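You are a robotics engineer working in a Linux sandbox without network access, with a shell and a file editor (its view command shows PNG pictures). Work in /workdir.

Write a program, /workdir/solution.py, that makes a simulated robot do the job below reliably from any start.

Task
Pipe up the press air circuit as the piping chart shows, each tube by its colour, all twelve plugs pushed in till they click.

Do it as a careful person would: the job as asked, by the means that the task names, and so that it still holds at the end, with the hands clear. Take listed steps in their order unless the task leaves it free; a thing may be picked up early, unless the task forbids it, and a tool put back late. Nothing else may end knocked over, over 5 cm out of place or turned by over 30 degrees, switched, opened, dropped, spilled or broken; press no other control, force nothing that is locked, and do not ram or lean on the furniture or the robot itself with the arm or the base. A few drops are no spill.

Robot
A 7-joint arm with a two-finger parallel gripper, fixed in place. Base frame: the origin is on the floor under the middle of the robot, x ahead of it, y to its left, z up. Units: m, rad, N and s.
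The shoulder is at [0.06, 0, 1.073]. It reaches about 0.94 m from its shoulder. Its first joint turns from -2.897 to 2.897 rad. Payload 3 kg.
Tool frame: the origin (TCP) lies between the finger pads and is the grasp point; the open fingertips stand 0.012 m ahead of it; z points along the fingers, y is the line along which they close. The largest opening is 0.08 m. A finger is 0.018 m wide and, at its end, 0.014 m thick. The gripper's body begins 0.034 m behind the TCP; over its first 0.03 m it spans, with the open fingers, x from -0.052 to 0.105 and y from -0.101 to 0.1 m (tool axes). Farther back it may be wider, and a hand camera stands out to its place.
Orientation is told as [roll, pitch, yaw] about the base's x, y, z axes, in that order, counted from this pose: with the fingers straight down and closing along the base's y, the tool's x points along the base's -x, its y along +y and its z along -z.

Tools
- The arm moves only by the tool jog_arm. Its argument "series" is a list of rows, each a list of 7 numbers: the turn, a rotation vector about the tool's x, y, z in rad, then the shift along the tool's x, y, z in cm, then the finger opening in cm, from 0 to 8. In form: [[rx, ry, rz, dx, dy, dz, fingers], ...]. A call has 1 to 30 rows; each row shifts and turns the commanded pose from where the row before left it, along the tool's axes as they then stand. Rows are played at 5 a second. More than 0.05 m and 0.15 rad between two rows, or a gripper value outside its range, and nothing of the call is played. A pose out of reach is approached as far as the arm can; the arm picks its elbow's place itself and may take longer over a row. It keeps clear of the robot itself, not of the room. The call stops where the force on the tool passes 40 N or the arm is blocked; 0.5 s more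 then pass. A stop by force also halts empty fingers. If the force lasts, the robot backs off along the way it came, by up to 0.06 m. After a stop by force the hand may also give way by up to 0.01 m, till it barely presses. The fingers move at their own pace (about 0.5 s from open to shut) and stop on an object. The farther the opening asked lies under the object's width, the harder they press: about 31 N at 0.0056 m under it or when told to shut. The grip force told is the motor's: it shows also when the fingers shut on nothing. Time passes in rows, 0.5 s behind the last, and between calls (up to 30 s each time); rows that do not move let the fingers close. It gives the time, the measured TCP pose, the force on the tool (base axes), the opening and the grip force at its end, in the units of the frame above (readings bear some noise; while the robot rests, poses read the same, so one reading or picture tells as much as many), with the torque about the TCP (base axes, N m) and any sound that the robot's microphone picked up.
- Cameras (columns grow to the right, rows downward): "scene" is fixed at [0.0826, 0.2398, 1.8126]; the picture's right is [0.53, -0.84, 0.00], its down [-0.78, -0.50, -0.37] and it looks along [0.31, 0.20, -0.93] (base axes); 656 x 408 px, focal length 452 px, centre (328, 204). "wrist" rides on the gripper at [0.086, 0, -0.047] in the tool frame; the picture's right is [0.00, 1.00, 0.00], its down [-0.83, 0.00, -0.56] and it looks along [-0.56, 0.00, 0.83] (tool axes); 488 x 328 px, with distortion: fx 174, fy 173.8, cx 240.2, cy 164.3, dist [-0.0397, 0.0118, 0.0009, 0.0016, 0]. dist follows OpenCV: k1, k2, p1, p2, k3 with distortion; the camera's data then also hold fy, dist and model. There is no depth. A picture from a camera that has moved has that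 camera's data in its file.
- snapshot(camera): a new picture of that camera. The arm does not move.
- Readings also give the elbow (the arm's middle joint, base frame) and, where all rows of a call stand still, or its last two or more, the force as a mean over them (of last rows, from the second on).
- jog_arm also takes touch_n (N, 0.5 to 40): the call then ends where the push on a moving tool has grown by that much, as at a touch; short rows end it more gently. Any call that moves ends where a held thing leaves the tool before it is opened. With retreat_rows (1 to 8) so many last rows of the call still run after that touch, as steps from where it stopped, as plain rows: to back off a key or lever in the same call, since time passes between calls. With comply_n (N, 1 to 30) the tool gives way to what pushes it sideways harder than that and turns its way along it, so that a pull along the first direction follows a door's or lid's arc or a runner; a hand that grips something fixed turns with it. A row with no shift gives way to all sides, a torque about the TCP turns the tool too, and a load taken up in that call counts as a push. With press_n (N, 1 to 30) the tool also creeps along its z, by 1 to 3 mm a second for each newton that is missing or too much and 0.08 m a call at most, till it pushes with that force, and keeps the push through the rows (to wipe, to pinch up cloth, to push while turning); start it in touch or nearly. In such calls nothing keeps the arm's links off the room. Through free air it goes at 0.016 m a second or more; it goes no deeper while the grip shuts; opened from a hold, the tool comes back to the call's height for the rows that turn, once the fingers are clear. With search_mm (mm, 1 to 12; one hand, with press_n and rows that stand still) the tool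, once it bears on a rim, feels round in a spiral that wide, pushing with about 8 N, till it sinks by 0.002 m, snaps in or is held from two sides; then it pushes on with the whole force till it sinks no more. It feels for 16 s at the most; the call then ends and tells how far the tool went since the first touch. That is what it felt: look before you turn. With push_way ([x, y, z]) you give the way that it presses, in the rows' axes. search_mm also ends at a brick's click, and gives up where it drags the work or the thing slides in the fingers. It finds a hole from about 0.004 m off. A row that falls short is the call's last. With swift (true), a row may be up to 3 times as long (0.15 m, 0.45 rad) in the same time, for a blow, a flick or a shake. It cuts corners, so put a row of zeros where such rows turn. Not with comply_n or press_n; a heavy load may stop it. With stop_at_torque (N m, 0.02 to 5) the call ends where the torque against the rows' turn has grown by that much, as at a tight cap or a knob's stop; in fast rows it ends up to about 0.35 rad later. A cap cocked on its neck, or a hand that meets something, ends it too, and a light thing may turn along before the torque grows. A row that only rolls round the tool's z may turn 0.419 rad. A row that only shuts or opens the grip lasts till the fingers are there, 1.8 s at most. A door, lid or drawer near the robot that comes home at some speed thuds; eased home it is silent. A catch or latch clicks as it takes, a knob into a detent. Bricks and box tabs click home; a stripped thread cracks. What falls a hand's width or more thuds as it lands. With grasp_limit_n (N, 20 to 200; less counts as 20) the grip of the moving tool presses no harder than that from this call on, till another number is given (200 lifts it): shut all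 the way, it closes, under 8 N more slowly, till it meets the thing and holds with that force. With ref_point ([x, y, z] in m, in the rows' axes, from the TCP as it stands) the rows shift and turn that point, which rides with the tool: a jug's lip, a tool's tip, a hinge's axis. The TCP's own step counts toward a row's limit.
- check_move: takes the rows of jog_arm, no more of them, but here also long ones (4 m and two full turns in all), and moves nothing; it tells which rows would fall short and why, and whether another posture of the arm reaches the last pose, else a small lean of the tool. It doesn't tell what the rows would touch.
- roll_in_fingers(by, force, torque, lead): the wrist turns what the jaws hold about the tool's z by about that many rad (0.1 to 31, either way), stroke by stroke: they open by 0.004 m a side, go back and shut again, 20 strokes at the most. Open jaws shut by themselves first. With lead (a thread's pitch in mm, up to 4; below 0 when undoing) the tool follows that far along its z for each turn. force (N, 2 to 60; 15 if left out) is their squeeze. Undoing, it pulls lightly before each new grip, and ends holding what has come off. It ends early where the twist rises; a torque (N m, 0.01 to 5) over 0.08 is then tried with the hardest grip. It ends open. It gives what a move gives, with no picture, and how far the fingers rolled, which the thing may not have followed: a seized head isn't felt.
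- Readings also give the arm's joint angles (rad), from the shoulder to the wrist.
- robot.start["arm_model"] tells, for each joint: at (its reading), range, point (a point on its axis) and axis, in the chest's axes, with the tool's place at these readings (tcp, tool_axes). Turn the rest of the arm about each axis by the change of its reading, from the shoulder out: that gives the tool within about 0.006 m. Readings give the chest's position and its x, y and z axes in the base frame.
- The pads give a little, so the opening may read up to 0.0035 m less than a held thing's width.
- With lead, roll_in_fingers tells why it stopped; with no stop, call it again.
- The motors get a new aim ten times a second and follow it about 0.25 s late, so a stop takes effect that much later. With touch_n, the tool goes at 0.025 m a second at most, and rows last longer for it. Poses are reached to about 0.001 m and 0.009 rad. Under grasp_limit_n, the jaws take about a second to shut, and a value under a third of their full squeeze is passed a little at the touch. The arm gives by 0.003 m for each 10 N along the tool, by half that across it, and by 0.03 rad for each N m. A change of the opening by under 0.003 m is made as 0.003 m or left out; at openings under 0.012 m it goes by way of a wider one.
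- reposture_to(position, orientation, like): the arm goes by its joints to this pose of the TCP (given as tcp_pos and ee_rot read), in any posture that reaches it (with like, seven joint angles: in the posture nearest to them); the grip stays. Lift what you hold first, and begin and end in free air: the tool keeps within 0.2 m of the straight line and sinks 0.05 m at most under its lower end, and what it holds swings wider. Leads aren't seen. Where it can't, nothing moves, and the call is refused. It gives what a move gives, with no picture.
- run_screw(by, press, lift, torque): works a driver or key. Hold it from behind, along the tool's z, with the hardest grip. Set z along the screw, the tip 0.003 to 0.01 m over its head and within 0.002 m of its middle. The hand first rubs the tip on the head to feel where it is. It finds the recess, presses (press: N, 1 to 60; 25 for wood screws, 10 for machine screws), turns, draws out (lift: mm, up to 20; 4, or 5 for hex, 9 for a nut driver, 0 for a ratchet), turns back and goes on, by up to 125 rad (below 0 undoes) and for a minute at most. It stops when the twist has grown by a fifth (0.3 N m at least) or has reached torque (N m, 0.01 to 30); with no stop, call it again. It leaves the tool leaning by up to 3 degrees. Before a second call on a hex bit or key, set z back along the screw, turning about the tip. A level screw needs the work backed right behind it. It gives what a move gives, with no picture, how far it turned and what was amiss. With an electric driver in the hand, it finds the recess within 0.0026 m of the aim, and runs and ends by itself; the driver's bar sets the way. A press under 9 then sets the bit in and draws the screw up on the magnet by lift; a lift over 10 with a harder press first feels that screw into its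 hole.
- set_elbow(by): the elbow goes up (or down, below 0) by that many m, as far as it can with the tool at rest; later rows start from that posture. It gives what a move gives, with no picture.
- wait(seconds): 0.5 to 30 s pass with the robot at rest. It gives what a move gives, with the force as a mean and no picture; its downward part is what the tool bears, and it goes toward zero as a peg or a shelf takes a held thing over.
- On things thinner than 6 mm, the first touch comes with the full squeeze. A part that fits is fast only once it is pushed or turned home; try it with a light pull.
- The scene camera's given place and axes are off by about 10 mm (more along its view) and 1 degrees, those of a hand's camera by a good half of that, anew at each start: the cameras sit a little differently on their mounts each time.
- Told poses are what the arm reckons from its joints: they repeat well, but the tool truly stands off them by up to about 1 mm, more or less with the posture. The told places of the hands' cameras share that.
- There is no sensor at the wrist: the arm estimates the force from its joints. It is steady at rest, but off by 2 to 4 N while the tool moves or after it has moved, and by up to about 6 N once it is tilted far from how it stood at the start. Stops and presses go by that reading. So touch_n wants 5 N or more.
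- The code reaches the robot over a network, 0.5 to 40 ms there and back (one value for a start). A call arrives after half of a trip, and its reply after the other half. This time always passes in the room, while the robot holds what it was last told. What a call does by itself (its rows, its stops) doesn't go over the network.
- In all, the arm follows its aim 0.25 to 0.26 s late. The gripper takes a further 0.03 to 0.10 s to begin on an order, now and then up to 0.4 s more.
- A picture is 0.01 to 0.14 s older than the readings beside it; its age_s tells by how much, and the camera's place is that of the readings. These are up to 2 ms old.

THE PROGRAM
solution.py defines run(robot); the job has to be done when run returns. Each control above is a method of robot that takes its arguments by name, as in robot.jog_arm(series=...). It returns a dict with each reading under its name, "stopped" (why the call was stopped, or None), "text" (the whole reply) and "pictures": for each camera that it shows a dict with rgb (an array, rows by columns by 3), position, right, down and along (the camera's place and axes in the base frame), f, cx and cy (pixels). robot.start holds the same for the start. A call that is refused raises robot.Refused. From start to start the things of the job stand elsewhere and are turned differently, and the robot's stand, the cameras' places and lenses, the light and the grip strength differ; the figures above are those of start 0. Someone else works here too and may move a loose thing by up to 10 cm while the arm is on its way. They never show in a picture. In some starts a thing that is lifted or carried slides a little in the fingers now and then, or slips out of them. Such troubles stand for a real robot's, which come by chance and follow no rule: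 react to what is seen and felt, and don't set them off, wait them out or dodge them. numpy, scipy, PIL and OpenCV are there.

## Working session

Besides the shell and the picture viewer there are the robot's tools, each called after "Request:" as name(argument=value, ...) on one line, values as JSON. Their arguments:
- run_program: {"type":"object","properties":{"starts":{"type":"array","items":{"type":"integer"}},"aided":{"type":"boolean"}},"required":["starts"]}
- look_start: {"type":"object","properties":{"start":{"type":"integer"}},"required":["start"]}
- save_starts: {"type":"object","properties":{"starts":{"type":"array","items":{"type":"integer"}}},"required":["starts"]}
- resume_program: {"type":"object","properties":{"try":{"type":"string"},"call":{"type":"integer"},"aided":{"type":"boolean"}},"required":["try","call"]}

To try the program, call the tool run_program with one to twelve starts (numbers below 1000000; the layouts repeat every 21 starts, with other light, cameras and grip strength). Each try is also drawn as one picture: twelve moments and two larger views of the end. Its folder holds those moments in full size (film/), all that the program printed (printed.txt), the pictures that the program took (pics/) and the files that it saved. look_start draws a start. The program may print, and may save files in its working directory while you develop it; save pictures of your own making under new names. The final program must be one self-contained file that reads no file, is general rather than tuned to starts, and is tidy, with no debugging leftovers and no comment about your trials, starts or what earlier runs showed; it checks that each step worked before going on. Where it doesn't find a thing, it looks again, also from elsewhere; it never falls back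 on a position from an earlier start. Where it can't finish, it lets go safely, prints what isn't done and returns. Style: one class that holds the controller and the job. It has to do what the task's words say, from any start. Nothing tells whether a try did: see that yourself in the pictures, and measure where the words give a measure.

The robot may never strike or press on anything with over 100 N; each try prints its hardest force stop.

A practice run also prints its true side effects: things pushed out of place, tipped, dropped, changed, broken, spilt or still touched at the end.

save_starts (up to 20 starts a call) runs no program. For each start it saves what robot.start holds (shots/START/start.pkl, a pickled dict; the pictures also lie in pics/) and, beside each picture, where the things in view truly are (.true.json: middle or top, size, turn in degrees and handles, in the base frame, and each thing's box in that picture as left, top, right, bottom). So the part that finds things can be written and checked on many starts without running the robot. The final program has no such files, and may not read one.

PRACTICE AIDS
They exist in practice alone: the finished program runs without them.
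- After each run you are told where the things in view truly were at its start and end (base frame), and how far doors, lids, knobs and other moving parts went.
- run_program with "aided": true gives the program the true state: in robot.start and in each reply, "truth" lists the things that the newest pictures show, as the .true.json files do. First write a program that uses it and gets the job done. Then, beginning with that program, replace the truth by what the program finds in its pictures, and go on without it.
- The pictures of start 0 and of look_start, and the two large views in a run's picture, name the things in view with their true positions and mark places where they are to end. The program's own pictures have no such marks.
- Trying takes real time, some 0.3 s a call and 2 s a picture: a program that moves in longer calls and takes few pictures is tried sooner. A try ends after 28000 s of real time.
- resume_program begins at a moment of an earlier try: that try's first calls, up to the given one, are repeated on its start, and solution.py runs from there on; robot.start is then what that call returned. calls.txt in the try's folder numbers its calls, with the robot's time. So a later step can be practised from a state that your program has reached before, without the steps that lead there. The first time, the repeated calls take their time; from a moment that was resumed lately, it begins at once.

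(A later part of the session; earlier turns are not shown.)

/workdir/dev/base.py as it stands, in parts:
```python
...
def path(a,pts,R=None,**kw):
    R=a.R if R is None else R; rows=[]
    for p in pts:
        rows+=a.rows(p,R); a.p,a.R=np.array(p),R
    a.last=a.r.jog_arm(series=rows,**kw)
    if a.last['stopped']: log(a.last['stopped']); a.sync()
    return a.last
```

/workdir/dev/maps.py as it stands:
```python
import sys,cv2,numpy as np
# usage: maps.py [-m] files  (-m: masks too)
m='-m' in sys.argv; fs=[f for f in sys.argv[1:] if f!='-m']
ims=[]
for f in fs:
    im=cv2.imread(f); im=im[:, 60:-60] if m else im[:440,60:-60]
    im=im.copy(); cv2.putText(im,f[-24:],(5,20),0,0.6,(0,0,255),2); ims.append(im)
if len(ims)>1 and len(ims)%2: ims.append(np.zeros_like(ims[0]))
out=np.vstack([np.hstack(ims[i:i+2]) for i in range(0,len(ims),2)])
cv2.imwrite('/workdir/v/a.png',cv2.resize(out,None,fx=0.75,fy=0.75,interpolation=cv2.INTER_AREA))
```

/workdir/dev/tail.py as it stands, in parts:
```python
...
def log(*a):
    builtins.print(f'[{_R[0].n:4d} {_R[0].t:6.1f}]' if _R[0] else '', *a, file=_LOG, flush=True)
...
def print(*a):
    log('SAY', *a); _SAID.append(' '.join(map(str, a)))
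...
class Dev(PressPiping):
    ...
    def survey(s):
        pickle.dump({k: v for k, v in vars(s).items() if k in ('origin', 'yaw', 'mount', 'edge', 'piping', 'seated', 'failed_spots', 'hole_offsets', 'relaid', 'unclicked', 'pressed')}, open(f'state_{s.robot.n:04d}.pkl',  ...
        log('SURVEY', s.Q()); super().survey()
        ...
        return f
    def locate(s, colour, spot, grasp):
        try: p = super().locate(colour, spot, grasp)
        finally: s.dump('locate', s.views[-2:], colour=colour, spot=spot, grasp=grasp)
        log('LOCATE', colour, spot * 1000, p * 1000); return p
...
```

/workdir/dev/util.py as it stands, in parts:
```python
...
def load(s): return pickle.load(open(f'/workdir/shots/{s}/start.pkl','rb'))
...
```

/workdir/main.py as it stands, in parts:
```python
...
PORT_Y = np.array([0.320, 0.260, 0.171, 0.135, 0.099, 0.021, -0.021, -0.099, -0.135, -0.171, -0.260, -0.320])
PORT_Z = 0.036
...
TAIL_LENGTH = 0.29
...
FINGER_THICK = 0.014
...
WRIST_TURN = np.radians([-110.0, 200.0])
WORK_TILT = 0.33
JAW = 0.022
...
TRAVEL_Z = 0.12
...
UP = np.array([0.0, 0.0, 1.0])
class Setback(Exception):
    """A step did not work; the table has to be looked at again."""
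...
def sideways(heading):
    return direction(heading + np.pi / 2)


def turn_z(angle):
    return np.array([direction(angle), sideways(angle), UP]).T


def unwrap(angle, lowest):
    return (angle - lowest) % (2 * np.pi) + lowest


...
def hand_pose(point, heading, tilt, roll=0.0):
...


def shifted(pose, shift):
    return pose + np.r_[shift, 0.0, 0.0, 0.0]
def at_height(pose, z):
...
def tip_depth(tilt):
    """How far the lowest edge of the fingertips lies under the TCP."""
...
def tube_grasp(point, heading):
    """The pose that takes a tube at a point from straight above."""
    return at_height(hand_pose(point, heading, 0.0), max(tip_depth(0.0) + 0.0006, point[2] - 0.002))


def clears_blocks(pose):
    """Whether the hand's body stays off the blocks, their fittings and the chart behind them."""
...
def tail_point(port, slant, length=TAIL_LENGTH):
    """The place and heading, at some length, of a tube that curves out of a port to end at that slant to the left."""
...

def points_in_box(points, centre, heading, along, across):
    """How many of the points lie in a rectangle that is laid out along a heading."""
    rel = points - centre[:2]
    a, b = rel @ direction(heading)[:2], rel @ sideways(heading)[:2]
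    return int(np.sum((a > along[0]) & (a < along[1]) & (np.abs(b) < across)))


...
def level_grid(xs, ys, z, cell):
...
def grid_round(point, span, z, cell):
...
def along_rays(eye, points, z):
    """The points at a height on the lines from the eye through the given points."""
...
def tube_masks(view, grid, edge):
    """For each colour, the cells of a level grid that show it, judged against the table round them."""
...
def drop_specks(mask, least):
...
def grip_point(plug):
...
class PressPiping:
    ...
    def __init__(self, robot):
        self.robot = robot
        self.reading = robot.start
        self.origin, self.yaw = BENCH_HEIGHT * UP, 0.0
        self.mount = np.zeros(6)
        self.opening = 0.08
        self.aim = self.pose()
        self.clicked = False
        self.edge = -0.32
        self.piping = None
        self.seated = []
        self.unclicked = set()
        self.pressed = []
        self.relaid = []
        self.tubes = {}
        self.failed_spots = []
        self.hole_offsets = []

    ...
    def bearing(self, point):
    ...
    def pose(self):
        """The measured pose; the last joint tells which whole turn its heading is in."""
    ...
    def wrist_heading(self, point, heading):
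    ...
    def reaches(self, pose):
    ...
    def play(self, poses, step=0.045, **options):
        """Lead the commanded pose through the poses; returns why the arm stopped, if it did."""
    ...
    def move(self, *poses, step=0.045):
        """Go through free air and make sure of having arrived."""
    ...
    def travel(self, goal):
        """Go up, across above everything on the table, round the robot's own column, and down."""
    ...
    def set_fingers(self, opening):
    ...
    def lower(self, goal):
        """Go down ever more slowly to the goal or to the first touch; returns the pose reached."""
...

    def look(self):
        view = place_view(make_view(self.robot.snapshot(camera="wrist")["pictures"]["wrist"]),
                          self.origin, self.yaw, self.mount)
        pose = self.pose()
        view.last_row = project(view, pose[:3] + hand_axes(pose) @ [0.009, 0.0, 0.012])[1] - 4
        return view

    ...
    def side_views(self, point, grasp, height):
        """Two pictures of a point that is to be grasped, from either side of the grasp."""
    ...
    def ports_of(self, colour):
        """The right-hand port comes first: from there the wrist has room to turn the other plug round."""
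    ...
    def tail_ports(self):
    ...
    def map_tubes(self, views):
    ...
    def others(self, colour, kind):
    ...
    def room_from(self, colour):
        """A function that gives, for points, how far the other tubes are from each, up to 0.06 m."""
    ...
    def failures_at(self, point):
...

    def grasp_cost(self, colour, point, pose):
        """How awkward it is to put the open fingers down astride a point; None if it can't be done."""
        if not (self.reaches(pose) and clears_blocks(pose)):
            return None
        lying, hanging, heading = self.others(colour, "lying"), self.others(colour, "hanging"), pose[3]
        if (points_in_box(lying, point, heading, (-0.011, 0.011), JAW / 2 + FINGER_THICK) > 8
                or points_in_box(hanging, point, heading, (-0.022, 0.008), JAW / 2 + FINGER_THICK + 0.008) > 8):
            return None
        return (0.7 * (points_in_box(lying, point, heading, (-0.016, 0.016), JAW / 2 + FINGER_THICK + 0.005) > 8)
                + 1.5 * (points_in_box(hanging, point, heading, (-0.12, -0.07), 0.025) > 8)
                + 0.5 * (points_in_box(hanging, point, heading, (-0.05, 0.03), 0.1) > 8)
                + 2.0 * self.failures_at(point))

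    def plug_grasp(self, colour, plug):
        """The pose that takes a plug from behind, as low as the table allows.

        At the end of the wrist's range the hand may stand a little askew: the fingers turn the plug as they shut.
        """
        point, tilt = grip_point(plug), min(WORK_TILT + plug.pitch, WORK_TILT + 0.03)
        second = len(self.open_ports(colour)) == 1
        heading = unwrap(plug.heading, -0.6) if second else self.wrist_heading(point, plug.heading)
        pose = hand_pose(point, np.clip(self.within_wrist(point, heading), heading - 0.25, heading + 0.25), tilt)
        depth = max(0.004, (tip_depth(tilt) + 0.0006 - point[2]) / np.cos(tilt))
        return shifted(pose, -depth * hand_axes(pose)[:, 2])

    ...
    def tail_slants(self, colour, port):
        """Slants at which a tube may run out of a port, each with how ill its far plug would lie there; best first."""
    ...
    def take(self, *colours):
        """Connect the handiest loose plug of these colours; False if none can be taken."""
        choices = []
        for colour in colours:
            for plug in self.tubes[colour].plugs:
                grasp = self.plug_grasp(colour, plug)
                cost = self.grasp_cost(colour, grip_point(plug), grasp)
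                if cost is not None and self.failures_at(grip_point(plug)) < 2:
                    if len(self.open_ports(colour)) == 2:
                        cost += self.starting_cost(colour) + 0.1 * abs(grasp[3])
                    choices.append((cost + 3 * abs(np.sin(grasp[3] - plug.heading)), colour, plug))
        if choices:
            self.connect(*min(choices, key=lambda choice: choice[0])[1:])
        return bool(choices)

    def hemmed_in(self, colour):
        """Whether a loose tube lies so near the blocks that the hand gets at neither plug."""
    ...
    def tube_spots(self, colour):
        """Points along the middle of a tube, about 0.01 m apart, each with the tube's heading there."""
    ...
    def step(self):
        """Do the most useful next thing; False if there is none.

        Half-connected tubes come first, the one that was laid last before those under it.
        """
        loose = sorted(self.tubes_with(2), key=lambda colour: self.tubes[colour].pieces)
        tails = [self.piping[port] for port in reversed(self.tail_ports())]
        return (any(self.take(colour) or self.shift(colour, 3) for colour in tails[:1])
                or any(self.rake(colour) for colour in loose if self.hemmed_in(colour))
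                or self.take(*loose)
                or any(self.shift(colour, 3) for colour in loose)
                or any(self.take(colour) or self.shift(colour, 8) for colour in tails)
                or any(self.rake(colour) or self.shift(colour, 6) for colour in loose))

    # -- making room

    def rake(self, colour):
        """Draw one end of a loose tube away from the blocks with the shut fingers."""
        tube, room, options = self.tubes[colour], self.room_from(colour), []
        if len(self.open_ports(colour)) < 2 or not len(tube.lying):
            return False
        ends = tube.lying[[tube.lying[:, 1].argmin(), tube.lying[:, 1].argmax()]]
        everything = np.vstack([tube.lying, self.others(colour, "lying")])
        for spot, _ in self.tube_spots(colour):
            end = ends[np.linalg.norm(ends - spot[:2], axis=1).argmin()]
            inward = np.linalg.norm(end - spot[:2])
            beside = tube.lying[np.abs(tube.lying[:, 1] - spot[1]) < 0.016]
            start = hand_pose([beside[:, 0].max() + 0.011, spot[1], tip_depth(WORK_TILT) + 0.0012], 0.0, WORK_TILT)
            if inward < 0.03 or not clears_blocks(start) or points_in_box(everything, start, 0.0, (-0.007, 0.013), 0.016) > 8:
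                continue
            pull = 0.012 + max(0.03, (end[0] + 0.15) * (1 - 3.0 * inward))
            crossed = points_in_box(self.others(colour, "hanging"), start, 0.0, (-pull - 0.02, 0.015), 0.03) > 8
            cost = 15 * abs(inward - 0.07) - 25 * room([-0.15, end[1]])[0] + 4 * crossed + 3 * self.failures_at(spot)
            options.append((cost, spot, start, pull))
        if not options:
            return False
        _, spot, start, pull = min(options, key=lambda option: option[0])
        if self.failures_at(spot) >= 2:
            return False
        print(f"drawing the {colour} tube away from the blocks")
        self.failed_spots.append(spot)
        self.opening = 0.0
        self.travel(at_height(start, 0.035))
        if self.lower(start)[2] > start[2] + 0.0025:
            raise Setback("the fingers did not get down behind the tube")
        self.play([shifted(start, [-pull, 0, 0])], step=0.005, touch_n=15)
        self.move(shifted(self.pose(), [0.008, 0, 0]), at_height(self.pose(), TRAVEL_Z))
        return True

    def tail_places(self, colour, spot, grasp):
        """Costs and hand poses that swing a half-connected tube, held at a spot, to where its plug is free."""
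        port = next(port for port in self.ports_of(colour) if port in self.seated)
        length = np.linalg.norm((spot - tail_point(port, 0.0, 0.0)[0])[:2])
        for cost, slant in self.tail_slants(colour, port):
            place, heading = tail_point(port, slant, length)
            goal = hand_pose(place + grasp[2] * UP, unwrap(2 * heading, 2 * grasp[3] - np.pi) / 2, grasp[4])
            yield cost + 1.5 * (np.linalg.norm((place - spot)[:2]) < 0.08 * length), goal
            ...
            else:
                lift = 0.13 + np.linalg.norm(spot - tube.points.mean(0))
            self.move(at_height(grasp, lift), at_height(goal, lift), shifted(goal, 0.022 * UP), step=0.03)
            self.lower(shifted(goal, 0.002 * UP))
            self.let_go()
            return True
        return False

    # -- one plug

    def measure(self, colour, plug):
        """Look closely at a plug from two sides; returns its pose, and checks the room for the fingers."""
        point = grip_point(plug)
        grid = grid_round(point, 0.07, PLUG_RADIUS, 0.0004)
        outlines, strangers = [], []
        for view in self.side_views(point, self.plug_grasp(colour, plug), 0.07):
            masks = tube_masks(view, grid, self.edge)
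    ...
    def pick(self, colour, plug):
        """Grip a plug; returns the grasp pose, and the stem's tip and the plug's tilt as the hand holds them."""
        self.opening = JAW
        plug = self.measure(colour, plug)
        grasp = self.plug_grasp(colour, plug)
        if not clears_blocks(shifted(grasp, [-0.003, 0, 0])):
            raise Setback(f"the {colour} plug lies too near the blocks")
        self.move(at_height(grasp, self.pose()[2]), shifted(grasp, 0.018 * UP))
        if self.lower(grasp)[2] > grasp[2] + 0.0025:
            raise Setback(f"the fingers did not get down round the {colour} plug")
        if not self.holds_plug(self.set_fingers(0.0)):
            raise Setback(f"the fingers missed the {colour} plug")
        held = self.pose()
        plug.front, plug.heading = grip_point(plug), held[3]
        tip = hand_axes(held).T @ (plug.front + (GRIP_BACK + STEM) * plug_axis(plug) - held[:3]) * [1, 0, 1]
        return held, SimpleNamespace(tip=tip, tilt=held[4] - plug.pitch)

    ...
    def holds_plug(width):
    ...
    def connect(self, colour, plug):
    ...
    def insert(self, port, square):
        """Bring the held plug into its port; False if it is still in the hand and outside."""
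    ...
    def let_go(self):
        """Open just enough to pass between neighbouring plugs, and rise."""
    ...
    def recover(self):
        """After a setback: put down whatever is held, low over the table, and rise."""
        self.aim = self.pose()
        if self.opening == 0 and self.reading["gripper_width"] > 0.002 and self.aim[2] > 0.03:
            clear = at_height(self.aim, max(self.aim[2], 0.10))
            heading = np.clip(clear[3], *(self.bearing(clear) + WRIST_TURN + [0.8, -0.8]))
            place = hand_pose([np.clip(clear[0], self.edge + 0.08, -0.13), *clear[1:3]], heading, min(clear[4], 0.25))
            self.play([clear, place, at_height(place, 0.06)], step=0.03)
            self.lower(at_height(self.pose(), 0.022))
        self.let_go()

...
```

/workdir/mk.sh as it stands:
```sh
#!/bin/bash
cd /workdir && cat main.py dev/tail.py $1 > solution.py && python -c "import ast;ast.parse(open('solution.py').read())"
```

View /workdir/v/a.png

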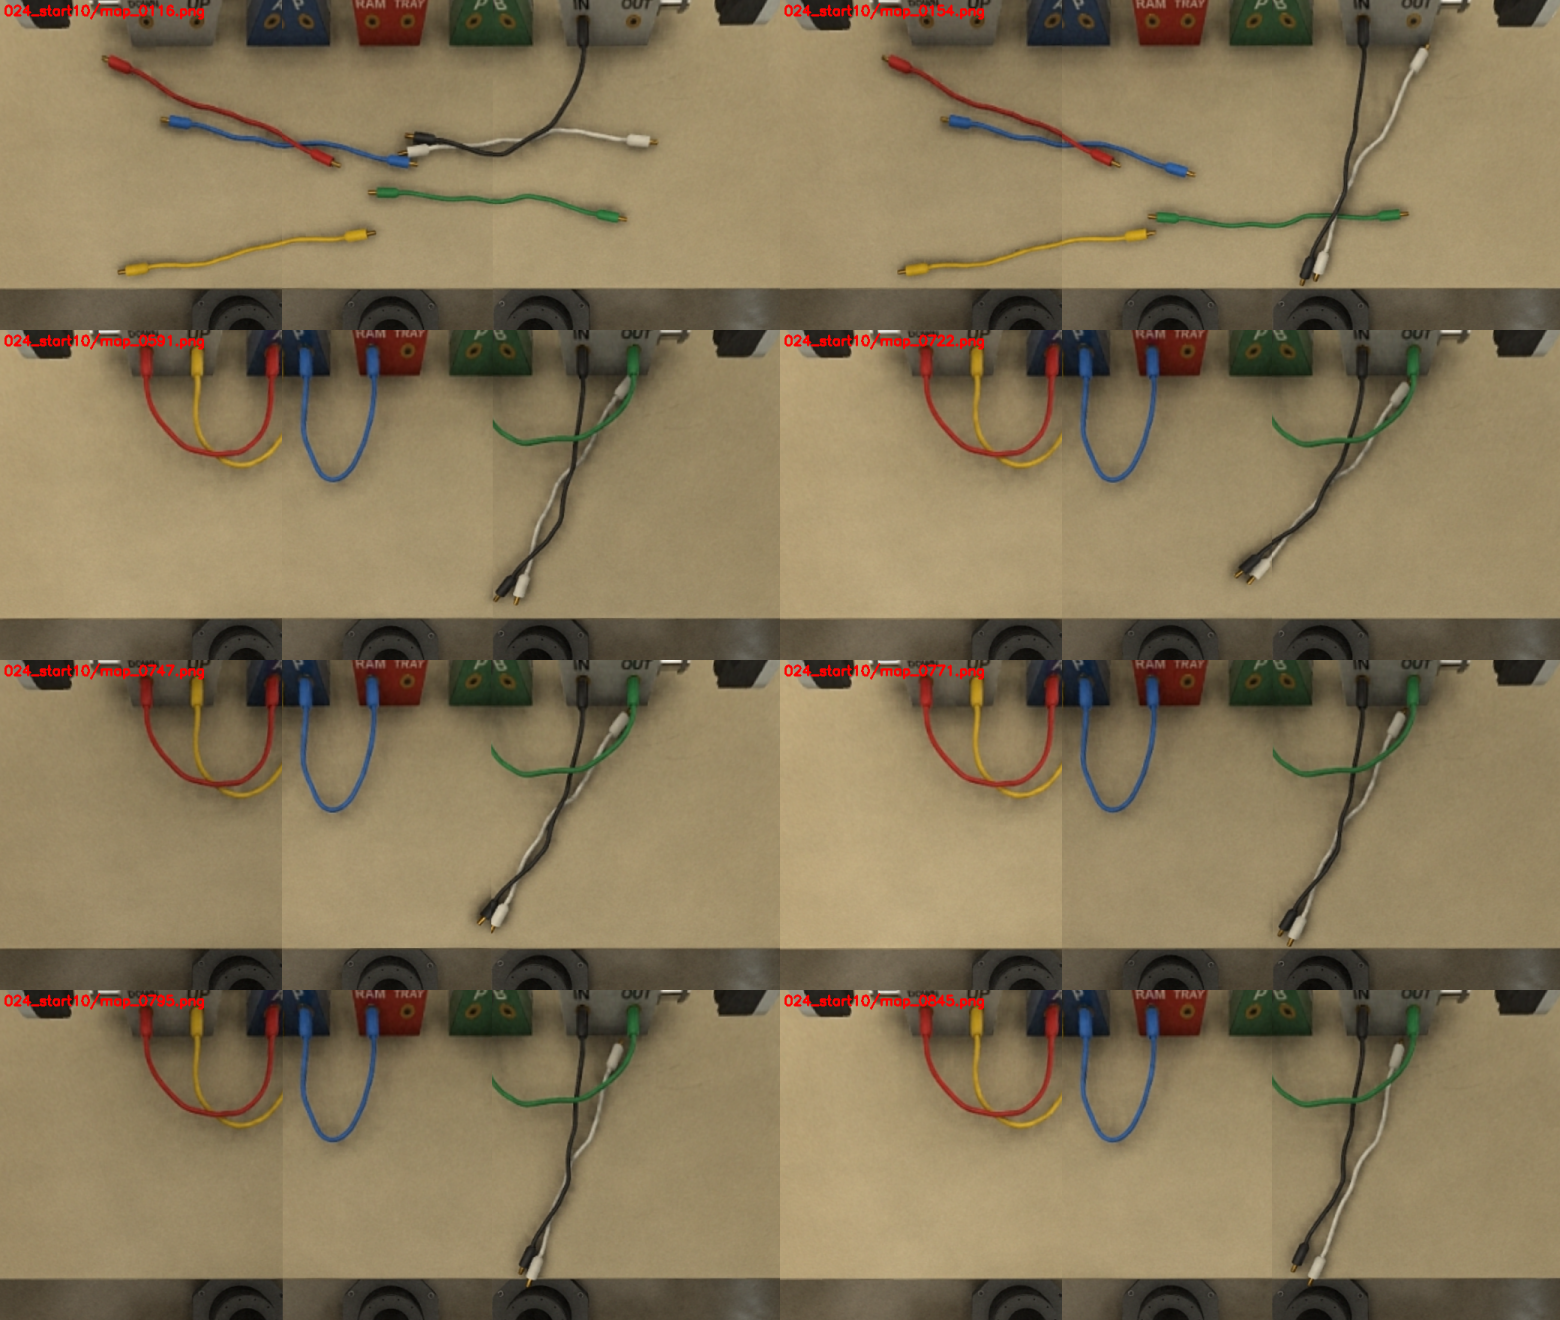

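```bash
cd /workdir && cat dev/spots.py dev/util.py | head -60; sed -n 44,56p runs/023_start4/log.txt | cut -c1-250
```

```text
import pickle,sys,glob,numpy as np
sys.path.insert(0,'.')
from main import *
import main
for f in ['runs/020_start32/survey_0300.pkl','runs/020_start23/survey_0380.pkl','runs/020_start24/survey_0090.pkl','runs/018_start10/survey_0029.pkl']:
    if not glob.glob(f): f=sorted(glob.glob(f[:-8]+'*'))[0]
    d=pickle.load(open(f,'rb')); j=PressPiping.__new__(PressPiping)
    j.origin,j.yaw,j.edge,j.seated,j.tubes=d['origin'],d['yaw'],d['edge'],d['seated'],{}
    j.piping='red yellow red yellow blue blue white white green black black green'.split()
    for v in d['views']: v.rgb=v.rgb.astype(np.float32)
    j.map_tubes(d['views'])
    for c in COLOURS:
        if not j.open_ports(c): continue
        P=j.tubes[c].points; o=[];S=[]
        for p in P[::7]:
            near=P[np.linalg.norm((P-p)[:,:2],axis=1)<0.013]; m=near.mean(0)
            if len(near)>80 and all(np.linalg.norm(m-q)>0.01 for q in S):
                S.append(m); e=np.linalg.eigvalsh(np.cov(near[:,:2].T)); o.append(round(e[1]/e[0]))
        print(f[5:16],c,len(j.tube_spots(c)),o)
import cv2,numpy as np,pickle,json
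def load(s): return pickle.load(open(f'/workdir/shots/{s}/start.pkl','rb'))
def ray(p,u,v):
    d=p['along']+p['right']*(u-p['cx'])/p['f']+p['down']*(v-p['cy'])/p['f']; return d
def onplane(p,u,v,z):
    d=ray(p,u,v); return p['position']+d*(z-p['position'][2])/d[2]
def undist(p,uv):
    uv=np.asarray(uv,float).reshape(-1,1,2)
    K=np.array([[p['f'],0,p['cx']],[0,p.get('fy',p['f']),p['cy']],[0,0,1]])
    return cv2.undistortPoints(uv,K,np.array(p.get('dist',np.zeros(5)),float)).reshape(-1,2)
def rays(p,uv):
    x=undist(p,uv); d=p['along']+x[:,:1]*p['right']+x[:,1:]*p['down']; return d/np.linalg.norm(d,axis=1,keepdims=True)
def tri(obs):
    A=0;b=0
    for o,d in obs:
        M=np.eye(3)-np.outer(d,d);A=A+M;b=b+M@o
    return np.linalg.solve(A,b)
[ 108  674.1] SAY green plug clicked into tray valve A
[ 112  679.3] GAP 3 yellow 0.5
[ 112  679.3] SURVEY [ 0.99  0.88  0.07  1.23 -0.07  1.03  0.28]
[ 118  686.7] MAP -0.327 {'yellow': (1, [(-81, 303, 48, 1.25)]), 'black': (2, [(-154, 62, 102, 1.31), (-116, -259, 276, 1.3)]), 'white': (1, [(-158, 8, 102, 1.31), (-73, -304, 288, 0.94)])}
[ 118  686.7] SAY laying the white tube where its plugs are free
[ 122  692.4] LOCATE white [-135.31  -63.54    5.  ] [-136.13  -63.89    9.65]
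[ 124  696.5] LOWER [-136.1  -63.9   12.6  -67.3    0.     0. ] [-1.1  0.3 -0.2  0.   0.1 -0.2] [ 1.1 -1.2  2.6] 
[ 127  704.1] LOWER [-217.   -60.    14.6  -82.1    0.     0. ] [ 0.3  0.3 -0.1 -0.4  0.1 -0.5] [0.7 0.4 2.1] 
[ 131  710.4] GAP 3 yellow 1.0
[ 131  710.4] SURVEY [ 0.97  0.88  0.1   1.23 -0.1   1.04  0.3 ]
[ 137  717.8] MAP -0.327 {'yellow': (1, [(-81, 303, 48, 1.24)]), 'black': (2, [(-229, 67, 96, 1.4), (-169, -250, 282, 1.29)]), 'white': (1, [(-231, 15, 96, 1.35), (-177, -302, 276, 1.33)])}
[ 137  717.8] MEASURE white [-177.75 -302.93    7.  ] 276.0
[ 141  724.4] FIT [-176.5  -302.92    7.  ] [280.81   0.  ] 401 truth 
```

```bash
cd /workdir && python dev/maps.py -m runs/023_start4/map_0118.png runs/024_start10/map_0116.png runs/024_start10/map_0135.png runs/024_start10/map_0154.png
```

```text
(no output)
```

View /workdir/v/a.png

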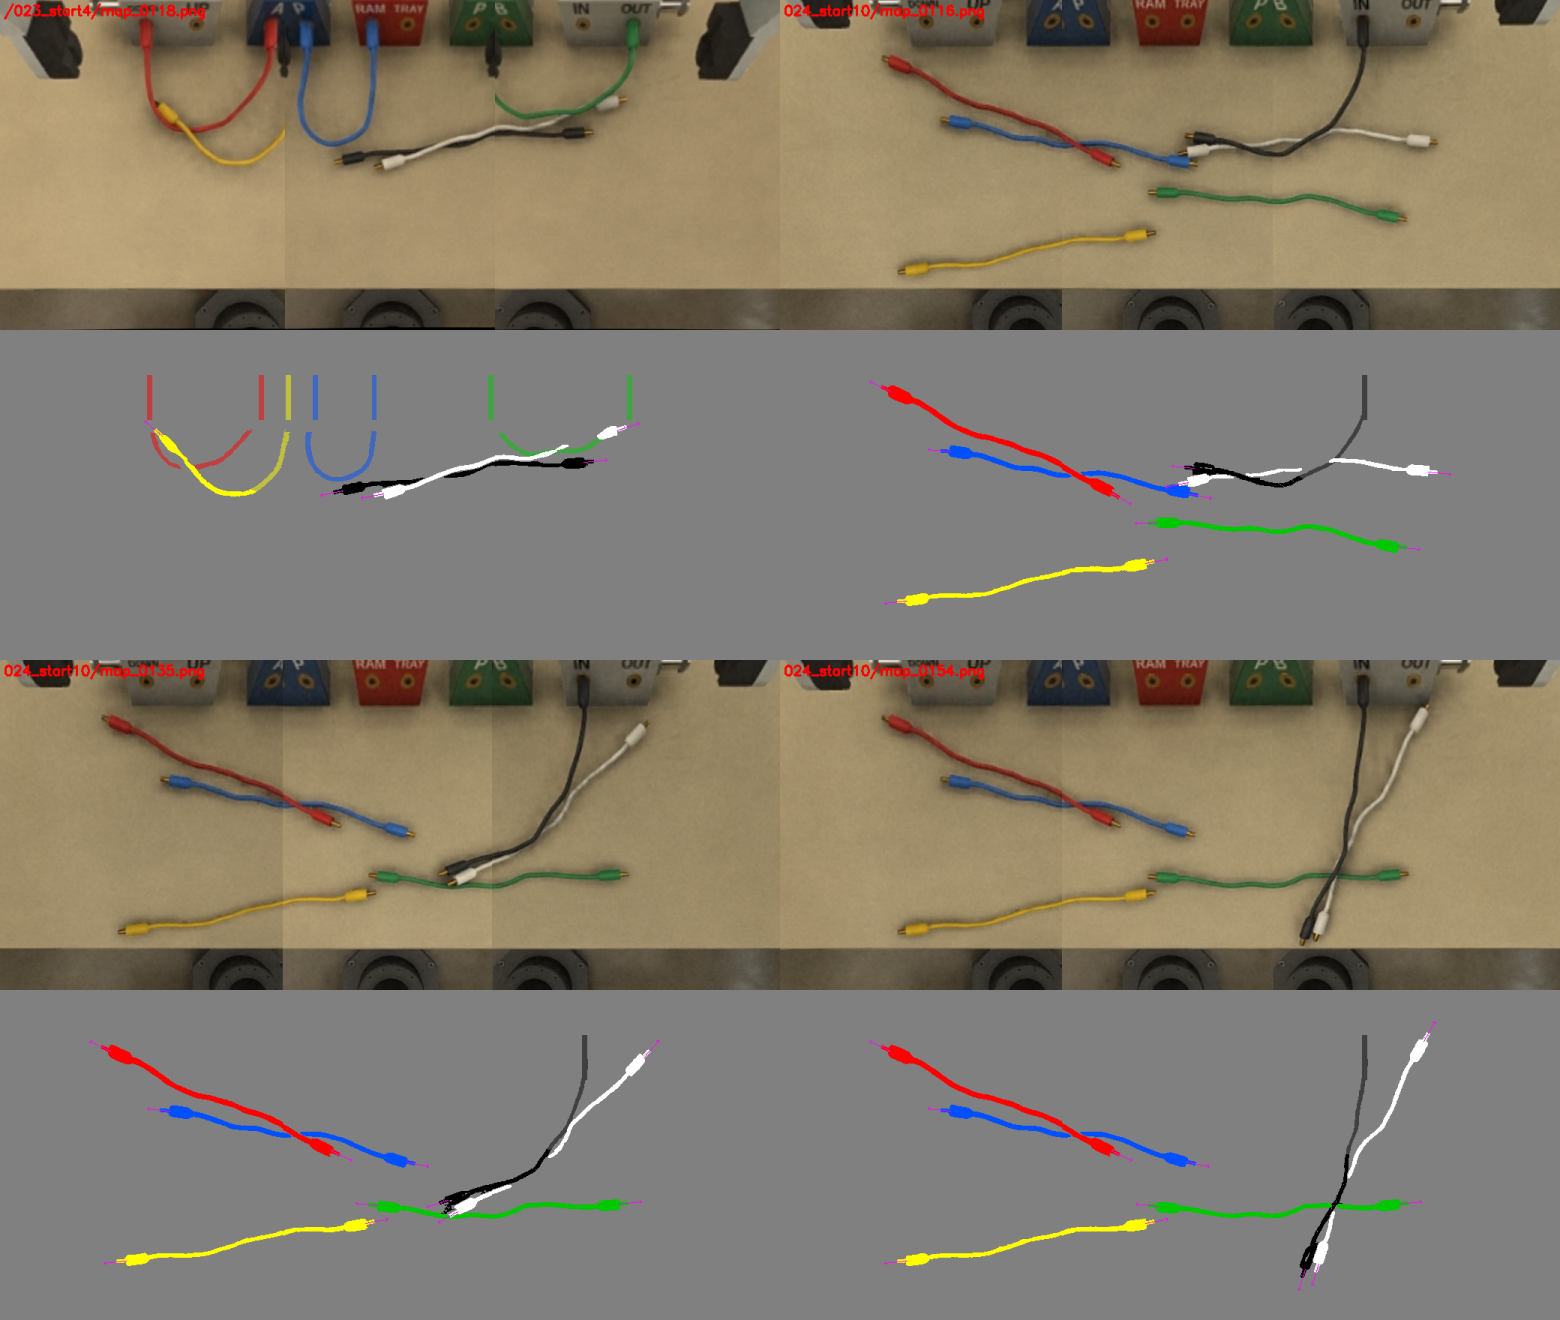

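```bash
cd /workdir && cp main.py dev/main_024.py && python - <<'E'
s=open('main.py').read()
def rep(a,b,n=1):
    global s
    assert s.count(a)==n,(a,s.count(a))
    s=s.replace(a,b)
def between(a,b,new):
    global s
    i=s.index(a); j=s.index(b,i); s=s[:i]+new+s[j:]

rep('''    """The pose that takes a tube at a point from straight above."""
    return at_height(hand_pose(point, heading, 0.0), max(tip_depth(0.0) + 0.0006, point[2] - 0.002))
''','''    """The pose that takes a tube from above with the very fingertips, so as to leave any tube under it."""
    return at_height(hand_pose(point, heading, 0.0), tip_depth(0.0) + max(0.0006, point[2] - 0.0048))
''')

rep('''    def look(self):''','''    def descend(self, goal):
        """Go over to a pose on the table and down to it, feeling the way from where seated plugs may be met."""
        self.move(at_height(goal, self.pose()[2]), at_height(goal, max(goal[2] + 0.018, 0.06 * (goal[0] > -0.075))))
        return self.lower(goal)

    def look(self):''')

between('    def grasp_cost(self','    def plug_grasp(self','''    def blocked(self, colour, point, heading):
        """Whether another tube is where the open fingers come down astride a point."""
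        across = JAW / 2 + FINGER_THICK
        return (points_in_box(self.others(colour, "lying"), point, heading, (-0.011, 0.011), across) > 8
                or points_in_box(self.others(colour, "hanging"), point, heading, (-0.022, 0.008), across + 0.008) > 8)

    def grasp_cost(self, colour, point, pose):
        """How awkward it is to grasp at a point; None if the hand can't get there or has failed there twice."""
        if not (self.reaches(pose) and clears_blocks(pose)) or self.failures_at(point) >= 2:
            return None
        lying, hanging, heading = self.others(colour, "lying"), self.others(colour, "hanging"), pose[3]
        return (0.7 * (points_in_box(lying, point, heading, (-0.016, 0.016), JAW / 2 + FINGER_THICK + 0.005) > 8)
                + 1.5 * (points_in_box(hanging, point, heading, (-0.12, -0.07), 0.025) > 8)
                + 0.5 * (points_in_box(hanging, point, heading, (-0.05, 0.03), 0.1) > 8)
                + 2.0 * self.failures_at(point))

''')
rep('''                if cost is not None and self.failures_at(grip_point(plug)) < 2:''','''                if cost is not None and not self.blocked(colour, grip_point(plug), grasp[3]):''')

between('        return (any(self.take(colour) or self.shift(colour, 3) for colour in tails[:1])','    # -- making room','''        return (any(self.take(colour) or self.swing(colour, 3) for colour in tails[:1])
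                or any(self.rake(colour) for colour in loose if self.hemmed_in(colour))
                or self.take(*loose)
                or any(self.relay(colour, 3) for colour in loose)
                or any(self.take(colour) or self.swing(colour, 8) for colour in tails)
                or any(self.rake(colour) or self.relay(colour, 6) for colour in loose)
                or any(self.relay(colour, 8, cramped=True) for colour in loose))

''')

between('    def rake(self, colour):','    # -- one plug','''    def rake(self, colour):
        """Draw one end of a loose tube away from the blocks with the shut fingers."""
        tube, room, options = self.tubes[colour], self.room_from(colour), []
        lying, hanging = np.vstack([tube.lying, self.others(colour, "lying")]), self.others(colour, "hanging")
        for spot, heading in self.tube_spots(colour):
            if spot[0] < -0.16 or abs(np.cos(heading)) > 0.75 or self.failures_at(spot) >= 2:
                continue
            ends = tube.lying[[tube.lying[:, 1].argmin(), tube.lying[:, 1].argmax()]]
            end = ends[np.linalg.norm(ends - spot[:2], axis=1).argmin()]
            inward = np.linalg.norm(end - spot[:2])
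            beside = tube.lying[np.abs(tube.lying[:, 1] - spot[1]) < 0.016]
            start = hand_pose([beside[:, 0].max() + 0.011, spot[1], tip_depth(WORK_TILT) + 0.0012], 0.0, WORK_TILT)
            if (inward < 0.03 or not clears_blocks(start) or points_in_box(lying, start, 0.0, (-0.007, 0.013), 0.016) > 8
                    or points_in_box(hanging, start, 0.0, (-0.02, 0.013), 0.02) > 8):
                continue
            pull = 0.012 + max(0.03, (end[0] + 0.15) * (1 - 3.0 * inward))
            crossed = points_in_box(hanging, start, 0.0, (-pull - 0.02, 0.015), 0.03) > 8
            cost = 15 * abs(inward - 0.07) - 25 * room([-0.15, end[1]])[0] + 4 * crossed + 3 * self.failures_at(spot)
            options.append((cost, spot, start, pull))
        if not options or self.tidied.count((colour, "rake")) >= 6:
            return False
        _, spot, start, pull = cheapest(options)
        print(f"drawing the {colour} tube away from the blocks")
        self.tidied.append((colour, "rake"))
        self.failed_spots.append(spot)
        self.opening = 0.0
        self.travel(at_height(start, TRAVEL_Z))
        if self.descend(start)[2] > start[2] + 0.0025:
            raise Setback("the fingers did not get down behind the tube")
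        self.play([shifted(start, [-pull, 0, 0])], step=0.005, touch_n=15)
        self.move(shifted(self.pose(), [0.008, 0, 0]), at_height(self.pose(), TRAVEL_Z))
        return True

    def tube_grasps(self, colour, spot, heading):
        """Costs and poses for taking a tube at a spot, with the hand either way round."""
        for way in (heading, heading + np.pi):
            grasp = tube_grasp(spot, self.wrist_heading(spot, way))
            cost = self.grasp_cost(colour, spot, grasp)
            if cost is not None:
                yield cost + 0.2 * abs(grasp[3] - self.bearing(spot) - WRIST_TURN.mean()), grasp

    def trace_tail(self, colour, port):
        """Follow a tail out of its port: its spots with their headings, their lengths, and how it runs on from each."""
        spots, chain = self.tube_spots(colour), [(np.array([0.0, PORT_Y[port], PORT_Z]), 0.0)]
        while spots:
            spots.sort(key=lambda spot: -np.linalg.norm((spot[0] - chain[-1][0])[:2]))
            chain.append(spots.pop())
        steps = np.diff([spot[0] + 1j * spot[1] for spot, _ in chain])
        headings = np.pi + np.unwrap(np.angle(-steps))
        lengths = np.cumsum(np.abs(steps)) - 0.03
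        count = np.sum(np.cumprod((np.abs(steps) < 0.07) & (lengths < TAIL_LENGTH)))
        return [(*chain[i + 1], lengths[i], headings[i:count].mean()) for i in range(count)]

    def swing(self, colour, tries):
        """Take a half-connected tube well out from its port and lay it nearly straight, to where its plug is free."""
        port = next(port for port in self.ports_of(colour) if port in self.seated)
        root, slants, plans = tail_point(port, 0.0, 0.0)[0], self.tail_slants(colour, port), []
        for spot, heading, length, onward in self.trace_tail(colour, port):
            reach = max(np.linalg.norm((spot - root)[:2]), 0.9 * length)
            for cost, grasp in self.tube_grasps(colour, spot, heading) if length > 0.1 else ():
                cost += 20 * abs(length - 0.21) + 2.0 * self.blocked(colour, spot, heading)
                for crowding, slant in slants:
                    place = tail_point(port, slant, reach)[0]
                    turn = tail_point(port, slant, (reach + TAIL_LENGTH) / 2)[1] - onward
                    idle = np.linalg.norm((place - spot)[:2]) < 0.08 * reach
                    goal = hand_pose(place + grasp[2] * UP, grasp[3] + turn, 0.0)
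                    plans.append((cost + crowding + 1.5 * idle, spot, grasp, goal, PORT_Z + 0.17 * reach))
        return self.tidied.count((colour, "swing")) < tries and self.shift(colour, "swing", plans)

    def loose_places(self, colour, spot):
        """Costs, places and turns that put a loose tube, held at a spot, down along the row with room at its ends."""
        room, points = self.room_from(colour), self.tubes[colour].points[::15]
        along = np.linalg.eigh(np.cov(points[:, :2].T))[1][:, 1]
        ends = points[[np.argmin(points[:, :2] @ along), np.argmax(points[:, :2] @ along)]]
        parallel = unwrap(2 * (np.pi / 2 - np.arctan2(along[1], along[0])), -np.pi) / 2
        for turn in parallel + np.array([-0.2, 0.0, 0.2]):
            shape, tips = ((p - spot) @ turn_z(turn).T for p in (points, ends))
            for place in level_grid((self.edge + 0.07, -0.14), (-0.36, 0.37), 0.0, 0.02).reshape(-1, 3):
                laid = tips + place
                if laid[:, 0].min() > self.edge + 0.06 and laid[:, 0].max() < -0.14 and np.abs(laid[:, 1]).max() < 0.44:
                    yield -room(laid).sum() - room(shape + place).mean() + 0.03 * np.linalg.norm(place - spot), place, turn

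    def relay(self, colour, tries, cramped=False):
        """Take a loose tube near its middle and lay it where its plugs are free."""
        holds, plans = [], []
        for spot, heading in self.tube_spots(colour):
            awry = np.linalg.norm(spot - self.tubes[colour].points.mean(0))
            if cramped or not self.blocked(colour, spot, heading):
                holds += [(cost + 20 * awry, spot, grasp, awry) for cost, grasp in self.tube_grasps(colour, spot, heading)]
        for cost, spot, grasp, awry in sorted(holds, key=lambda hold: hold[0])[:6]:
            plans += [(cost + 5 * crowding, spot, grasp, hand_pose(place + grasp[2] * UP, grasp[3] + turn, 0.0), 0.13 + awry)
                      for crowding, place, turn in self.loose_places(colour, spot)]
        return self.tidied.count((colour, "relay")) < tries and self.shift(colour, "relay", plans)

    def locate(self, colour, spot, grasp):
        """Where a tube truly runs past a spot, at whatever height, from where two sights of it cross."""
        cell = 0.0008
        grid = grid_round(spot, 0.14, 0.005, cell)
        across, heights, _ = level_grid((-0.035, 0.035), (0.0, 0.075), 0.0, cell).reshape(-1, 3).T
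        section = spot * [1, 1, 0] + np.outer(across, sideways(grasp[3])) + np.outer(heights, UP)
        for view in self.side_views(spot, grasp, 0.11):
            cells = (along_rays(view.place, section, 0.005) - grid[0, 0])[:, :2] / cell
            mask = drop_specks(tube_masks(view, grid, self.edge)[colour], 80)
            section = section[ndimage.map_coordinates(mask, cells.T, order=0)]
        if len(section) < 10:
            raise Setback(f"the {colour} tube is not where it was seen")
        nearest = section[np.linalg.norm(section - spot, axis=1).argmin()]
        return section[np.linalg.norm(section - nearest, axis=1) < 0.02].mean(0)

    def shift(self, colour, kind, plans):
        """Carry out the cheapest feasible plan (cost, spot, grasp, goal, lift) to move a tube; False if there is none."""
        for _, spot, grasp, goal, lift in sorted(plans, key=lambda plan: plan[0]):
            way = [*np.linspace(at_height(grasp, lift), at_height(goal, lift), 5), goal]
            if self.reaches(goal) and all(map(clears_blocks, way)):
                break
        else:
            return False
        print(f"laying the {colour} tube where its plugs are free")
        self.tidied.append((colour, kind))
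        self.failed_spots.append(spot)
        self.opening = JAW
        grasp = self.descend(tube_grasp(self.locate(colour, spot, grasp), grasp[3]))
        if not 0.002 < self.set_fingers(0.0) < 0.008:
            raise Setback(f"the fingers did not get the {colour} tube alone")
        lift = max(lift, grasp[2] + 0.005)
        self.move(at_height(grasp, lift), at_height(goal, lift), shifted(goal, 0.022 * UP), step=0.03)
        self.lower(shifted(goal, 0.002 * UP))
        self.let_go()
        return True

''')
rep('self.relaid = []','self.tidied = []')
rep('''        self.move(at_height(grasp, self.pose()[2]), shifted(grasp, 0.018 * UP))
        if self.lower(grasp)[2] > grasp[2] + 0.0025:''','''        if self.descend(grasp)[2] > grasp[2] + 0.0025:''')
rep('''            self.connect(*min(choices, key=lambda choice: choice[0])[1:])''','''            self.connect(*cheapest(choices)[1:])''')
rep('''def points_in_box(''','''def cheapest(options):
    return min(options, key=lambda option: option[0])


def points_in_box(''')
rep('''            clear = at_height(self.aim, max(self.aim[2], 0.10))
            heading = np.clip(clear[3], *(self.bearing(clear) + WRIST_TURN + [0.8, -0.8]))
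            place = hand_pose([np.clip(clear[0], self.edge + 0.08, -0.13), *clear[1:3]], heading, min(clear[4], 0.25))
            self.play([clear, place, at_height(place, 0.06)], step=0.03)
            self.lower''','''            if self.holds_plug(self.reading["gripper_width"]):
                clear = at_height(self.aim, max(self.aim[2], 0.10))
                heading = np.clip(clear[3], *(self.bearing(clear) + WRIST_TURN + [0.8, -0.8]))
                place = hand_pose([np.clip(clear[0], self.edge + 0.08, -0.13), *clear[1:3]], heading, min(clear[4], 0.25))
                self.play([clear, place, at_height(place, 0.06)], step=0.03)
            self.lower''')
open('main.py','w').write(s)
t=open('dev/tail.py').read()
t=t.replace("'relaid'","'tidied'")
t=t.replace('''    def locate(s,''','''    def set_fingers(s, opening):
        w = super().set_fingers(opening)
        if opening == 0 and w < 0.0105: log('WIDTH', w)
        return w
    def locate(s,''',1)
open('dev/tail.py','w').write(t)
E
cat > dev/trace.py <<'E'
import pickle,sys,glob,numpy as np,cv2,time
sys.path.insert(0,'.')
from main import *
np.set_printoptions(suppress=True,precision=0,linewidth=200)
class J(PressPiping):
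    def __init__(s): pass
    def locate(s,colour,spot,grasp): raise StopIteration((spot,grasp,sys._getframe(1).f_locals['goal']))
ims=[]
for f in sys.argv[1:]:
    d=pickle.load(open(f,'rb')); j=J()
    j.origin,j.yaw,j.edge,j.seated,j.tubes,j.failed_spots,j.tidied=d['origin'],d['yaw'],d['edge'],d['seated'],{},[],[]
    j.piping='red yellow red yellow blue blue white white green black black green'.split()
    for v in d['views']: v.rgb=v.rgb.astype(np.float32)
    j.map_tubes(d['views'])
    im=cv2.imread(f.replace('survey','map').replace('pkl','png'))[:440].copy()
    px=lambda q:(int(1159-(q[1]+0.58)*1000),int(439-(q[0]+0.38)*1000))
    for port in j.tail_ports():
        c=j.piping[port]; T=j.trace_tail(c,port)
        for sp,h,l,o in T: cv2.circle(im,px(sp),2,(255,0,255),-1)
        print(f[5:],c,'len',np.array([t[2] for t in T])[::2]*1000,'onward',np.degrees([t[3] for t in T])[::2])
        t0=time.time()
        try: print('  none',j.swing(c,3))
        except StopIteration as e:
            sp,g,goal=e.value; print('  turn',round(np.degrees(goal[3]-g[3])),round(time.time()-t0,2))
            cv2.arrowedLine(im,px(g),px(goal),(0,255,255),2)
            for p in (g,goal): cv2.line(im,px(p[:3]+0.025*sideways(p[3])),px(p[:3]-0.025*sideways(p[3])),(255,255,0),2)
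    ims.append(im[:,60:-60])
if len(ims)%2: ims.append(0*ims[0])
cv2.imwrite('v/a.png',cv2.resize(np.vstack([np.hstack(ims[i:i+2]) for i in range(0,len(ims),2)]),None,fx=0.7,fy=0.7,interpolation=cv2.INTER_AREA))
E
python dev/trace.py runs/024_start1/survey_0{263,423,735}.pkl runs/024_start3/survey_0{128,671,712,774,870}.pkl runs/024_start10/survey_0{116,680}.pkl | grep -v laying
```

```text
024_start1/survey_0263.pkl yellow len [-13.   8.  28.  52.  73.  95. 118. 142. 163. 187. 212.] onward [125. 120. 112. 106.  99.  91.  82.  74.  69.  64.  59.]
  turn 74 0.05
024_start1/survey_0423.pkl yellow len [-12.   9.  30.  59.  81. 104. 127. 156. 179. 201.] onward [125. 119. 111. 103.  95.  85.  77.  72.  72.  64.]
  turn 72 0.05
024_start1/survey_0423.pkl green len [-19.   1.  22.  54.  75.  96. 121. 148. 185. 206. 227. 249.] onward [114. 108. 101.  94.  88.  82.  76.  71.  62.  57.  54.  55.]
  turn 83 0.06
024_start1/survey_0735.pkl yellow len [-12.   9.  30.  83. 106. 131. 154. 175. 198. 220. 242. 264.] onward [111. 105.  97.  88.  78.  69.  62.  57.  50.  45.  44.  46.]
  turn 87 0.05
024_start3/survey_0128.pkl black len [-13.   7.  28.  56.  78. 101. 128. 153. 176. 198. 225. 248.] onward [118. 113. 106. 100.  93.  86.  79.  72.  63.  57.  53.  55.]
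  turn 74 0.05
024_start3/survey_0671.pkl black len [-20.   0.  21.  43.  65. 100. 123. 146. 167. 196. 220. 246.] onward [131. 126. 121. 116. 112. 108. 104. 100.  94.  89.  88.  88.]
  turn 52 0.06
024_start3/survey_0712.pkl black len [-13.   7.  28.  50.  81. 102. 125. 152. 178. 202. 225. 248. 271.] onward [104.  97.  89.  80.  70.  58.  47.  35.  22.  13.   7.   5.   3.]
  turn 120 0.05
024_start3/survey_0774.pkl black len [-14.   6.  28.  52.  73.  94. 115. 136. 158. 182. 205. 226. 251.] onward [132. 128. 123. 118. 111. 102.  90.  74.  55.  45.  44.  46.  50.]
  turn 96 0.05
024_start3/survey_0870.pkl black len [-13.   7.  28.  51.  71.  92. 113. 137. 163. 187. 209. 232.] onward [241. 246. 253. 262. 274. 289. 307. 319. 331. 344. 344. 344.]
  turn -198 0.05
024_start10/survey_0116.pkl black len [-15.   6.  27.  50.  74.  95. 124. 150. 171. 201. 223. 246.] onward [125. 120. 114. 109. 104.  98.  93.  88.  81.  76.  75.  77.]
  turn 54 0.07
024_start10/survey_0680.pkl black len [-14.   7.  27.  61.  90. 111. 134. 154. 174. 197. 218. 242. 265.] onward [155. 153. 151. 149. 147. 144. 143. 140. 135. 131. 129. 132. 139.]
  turn 2 0.07
```

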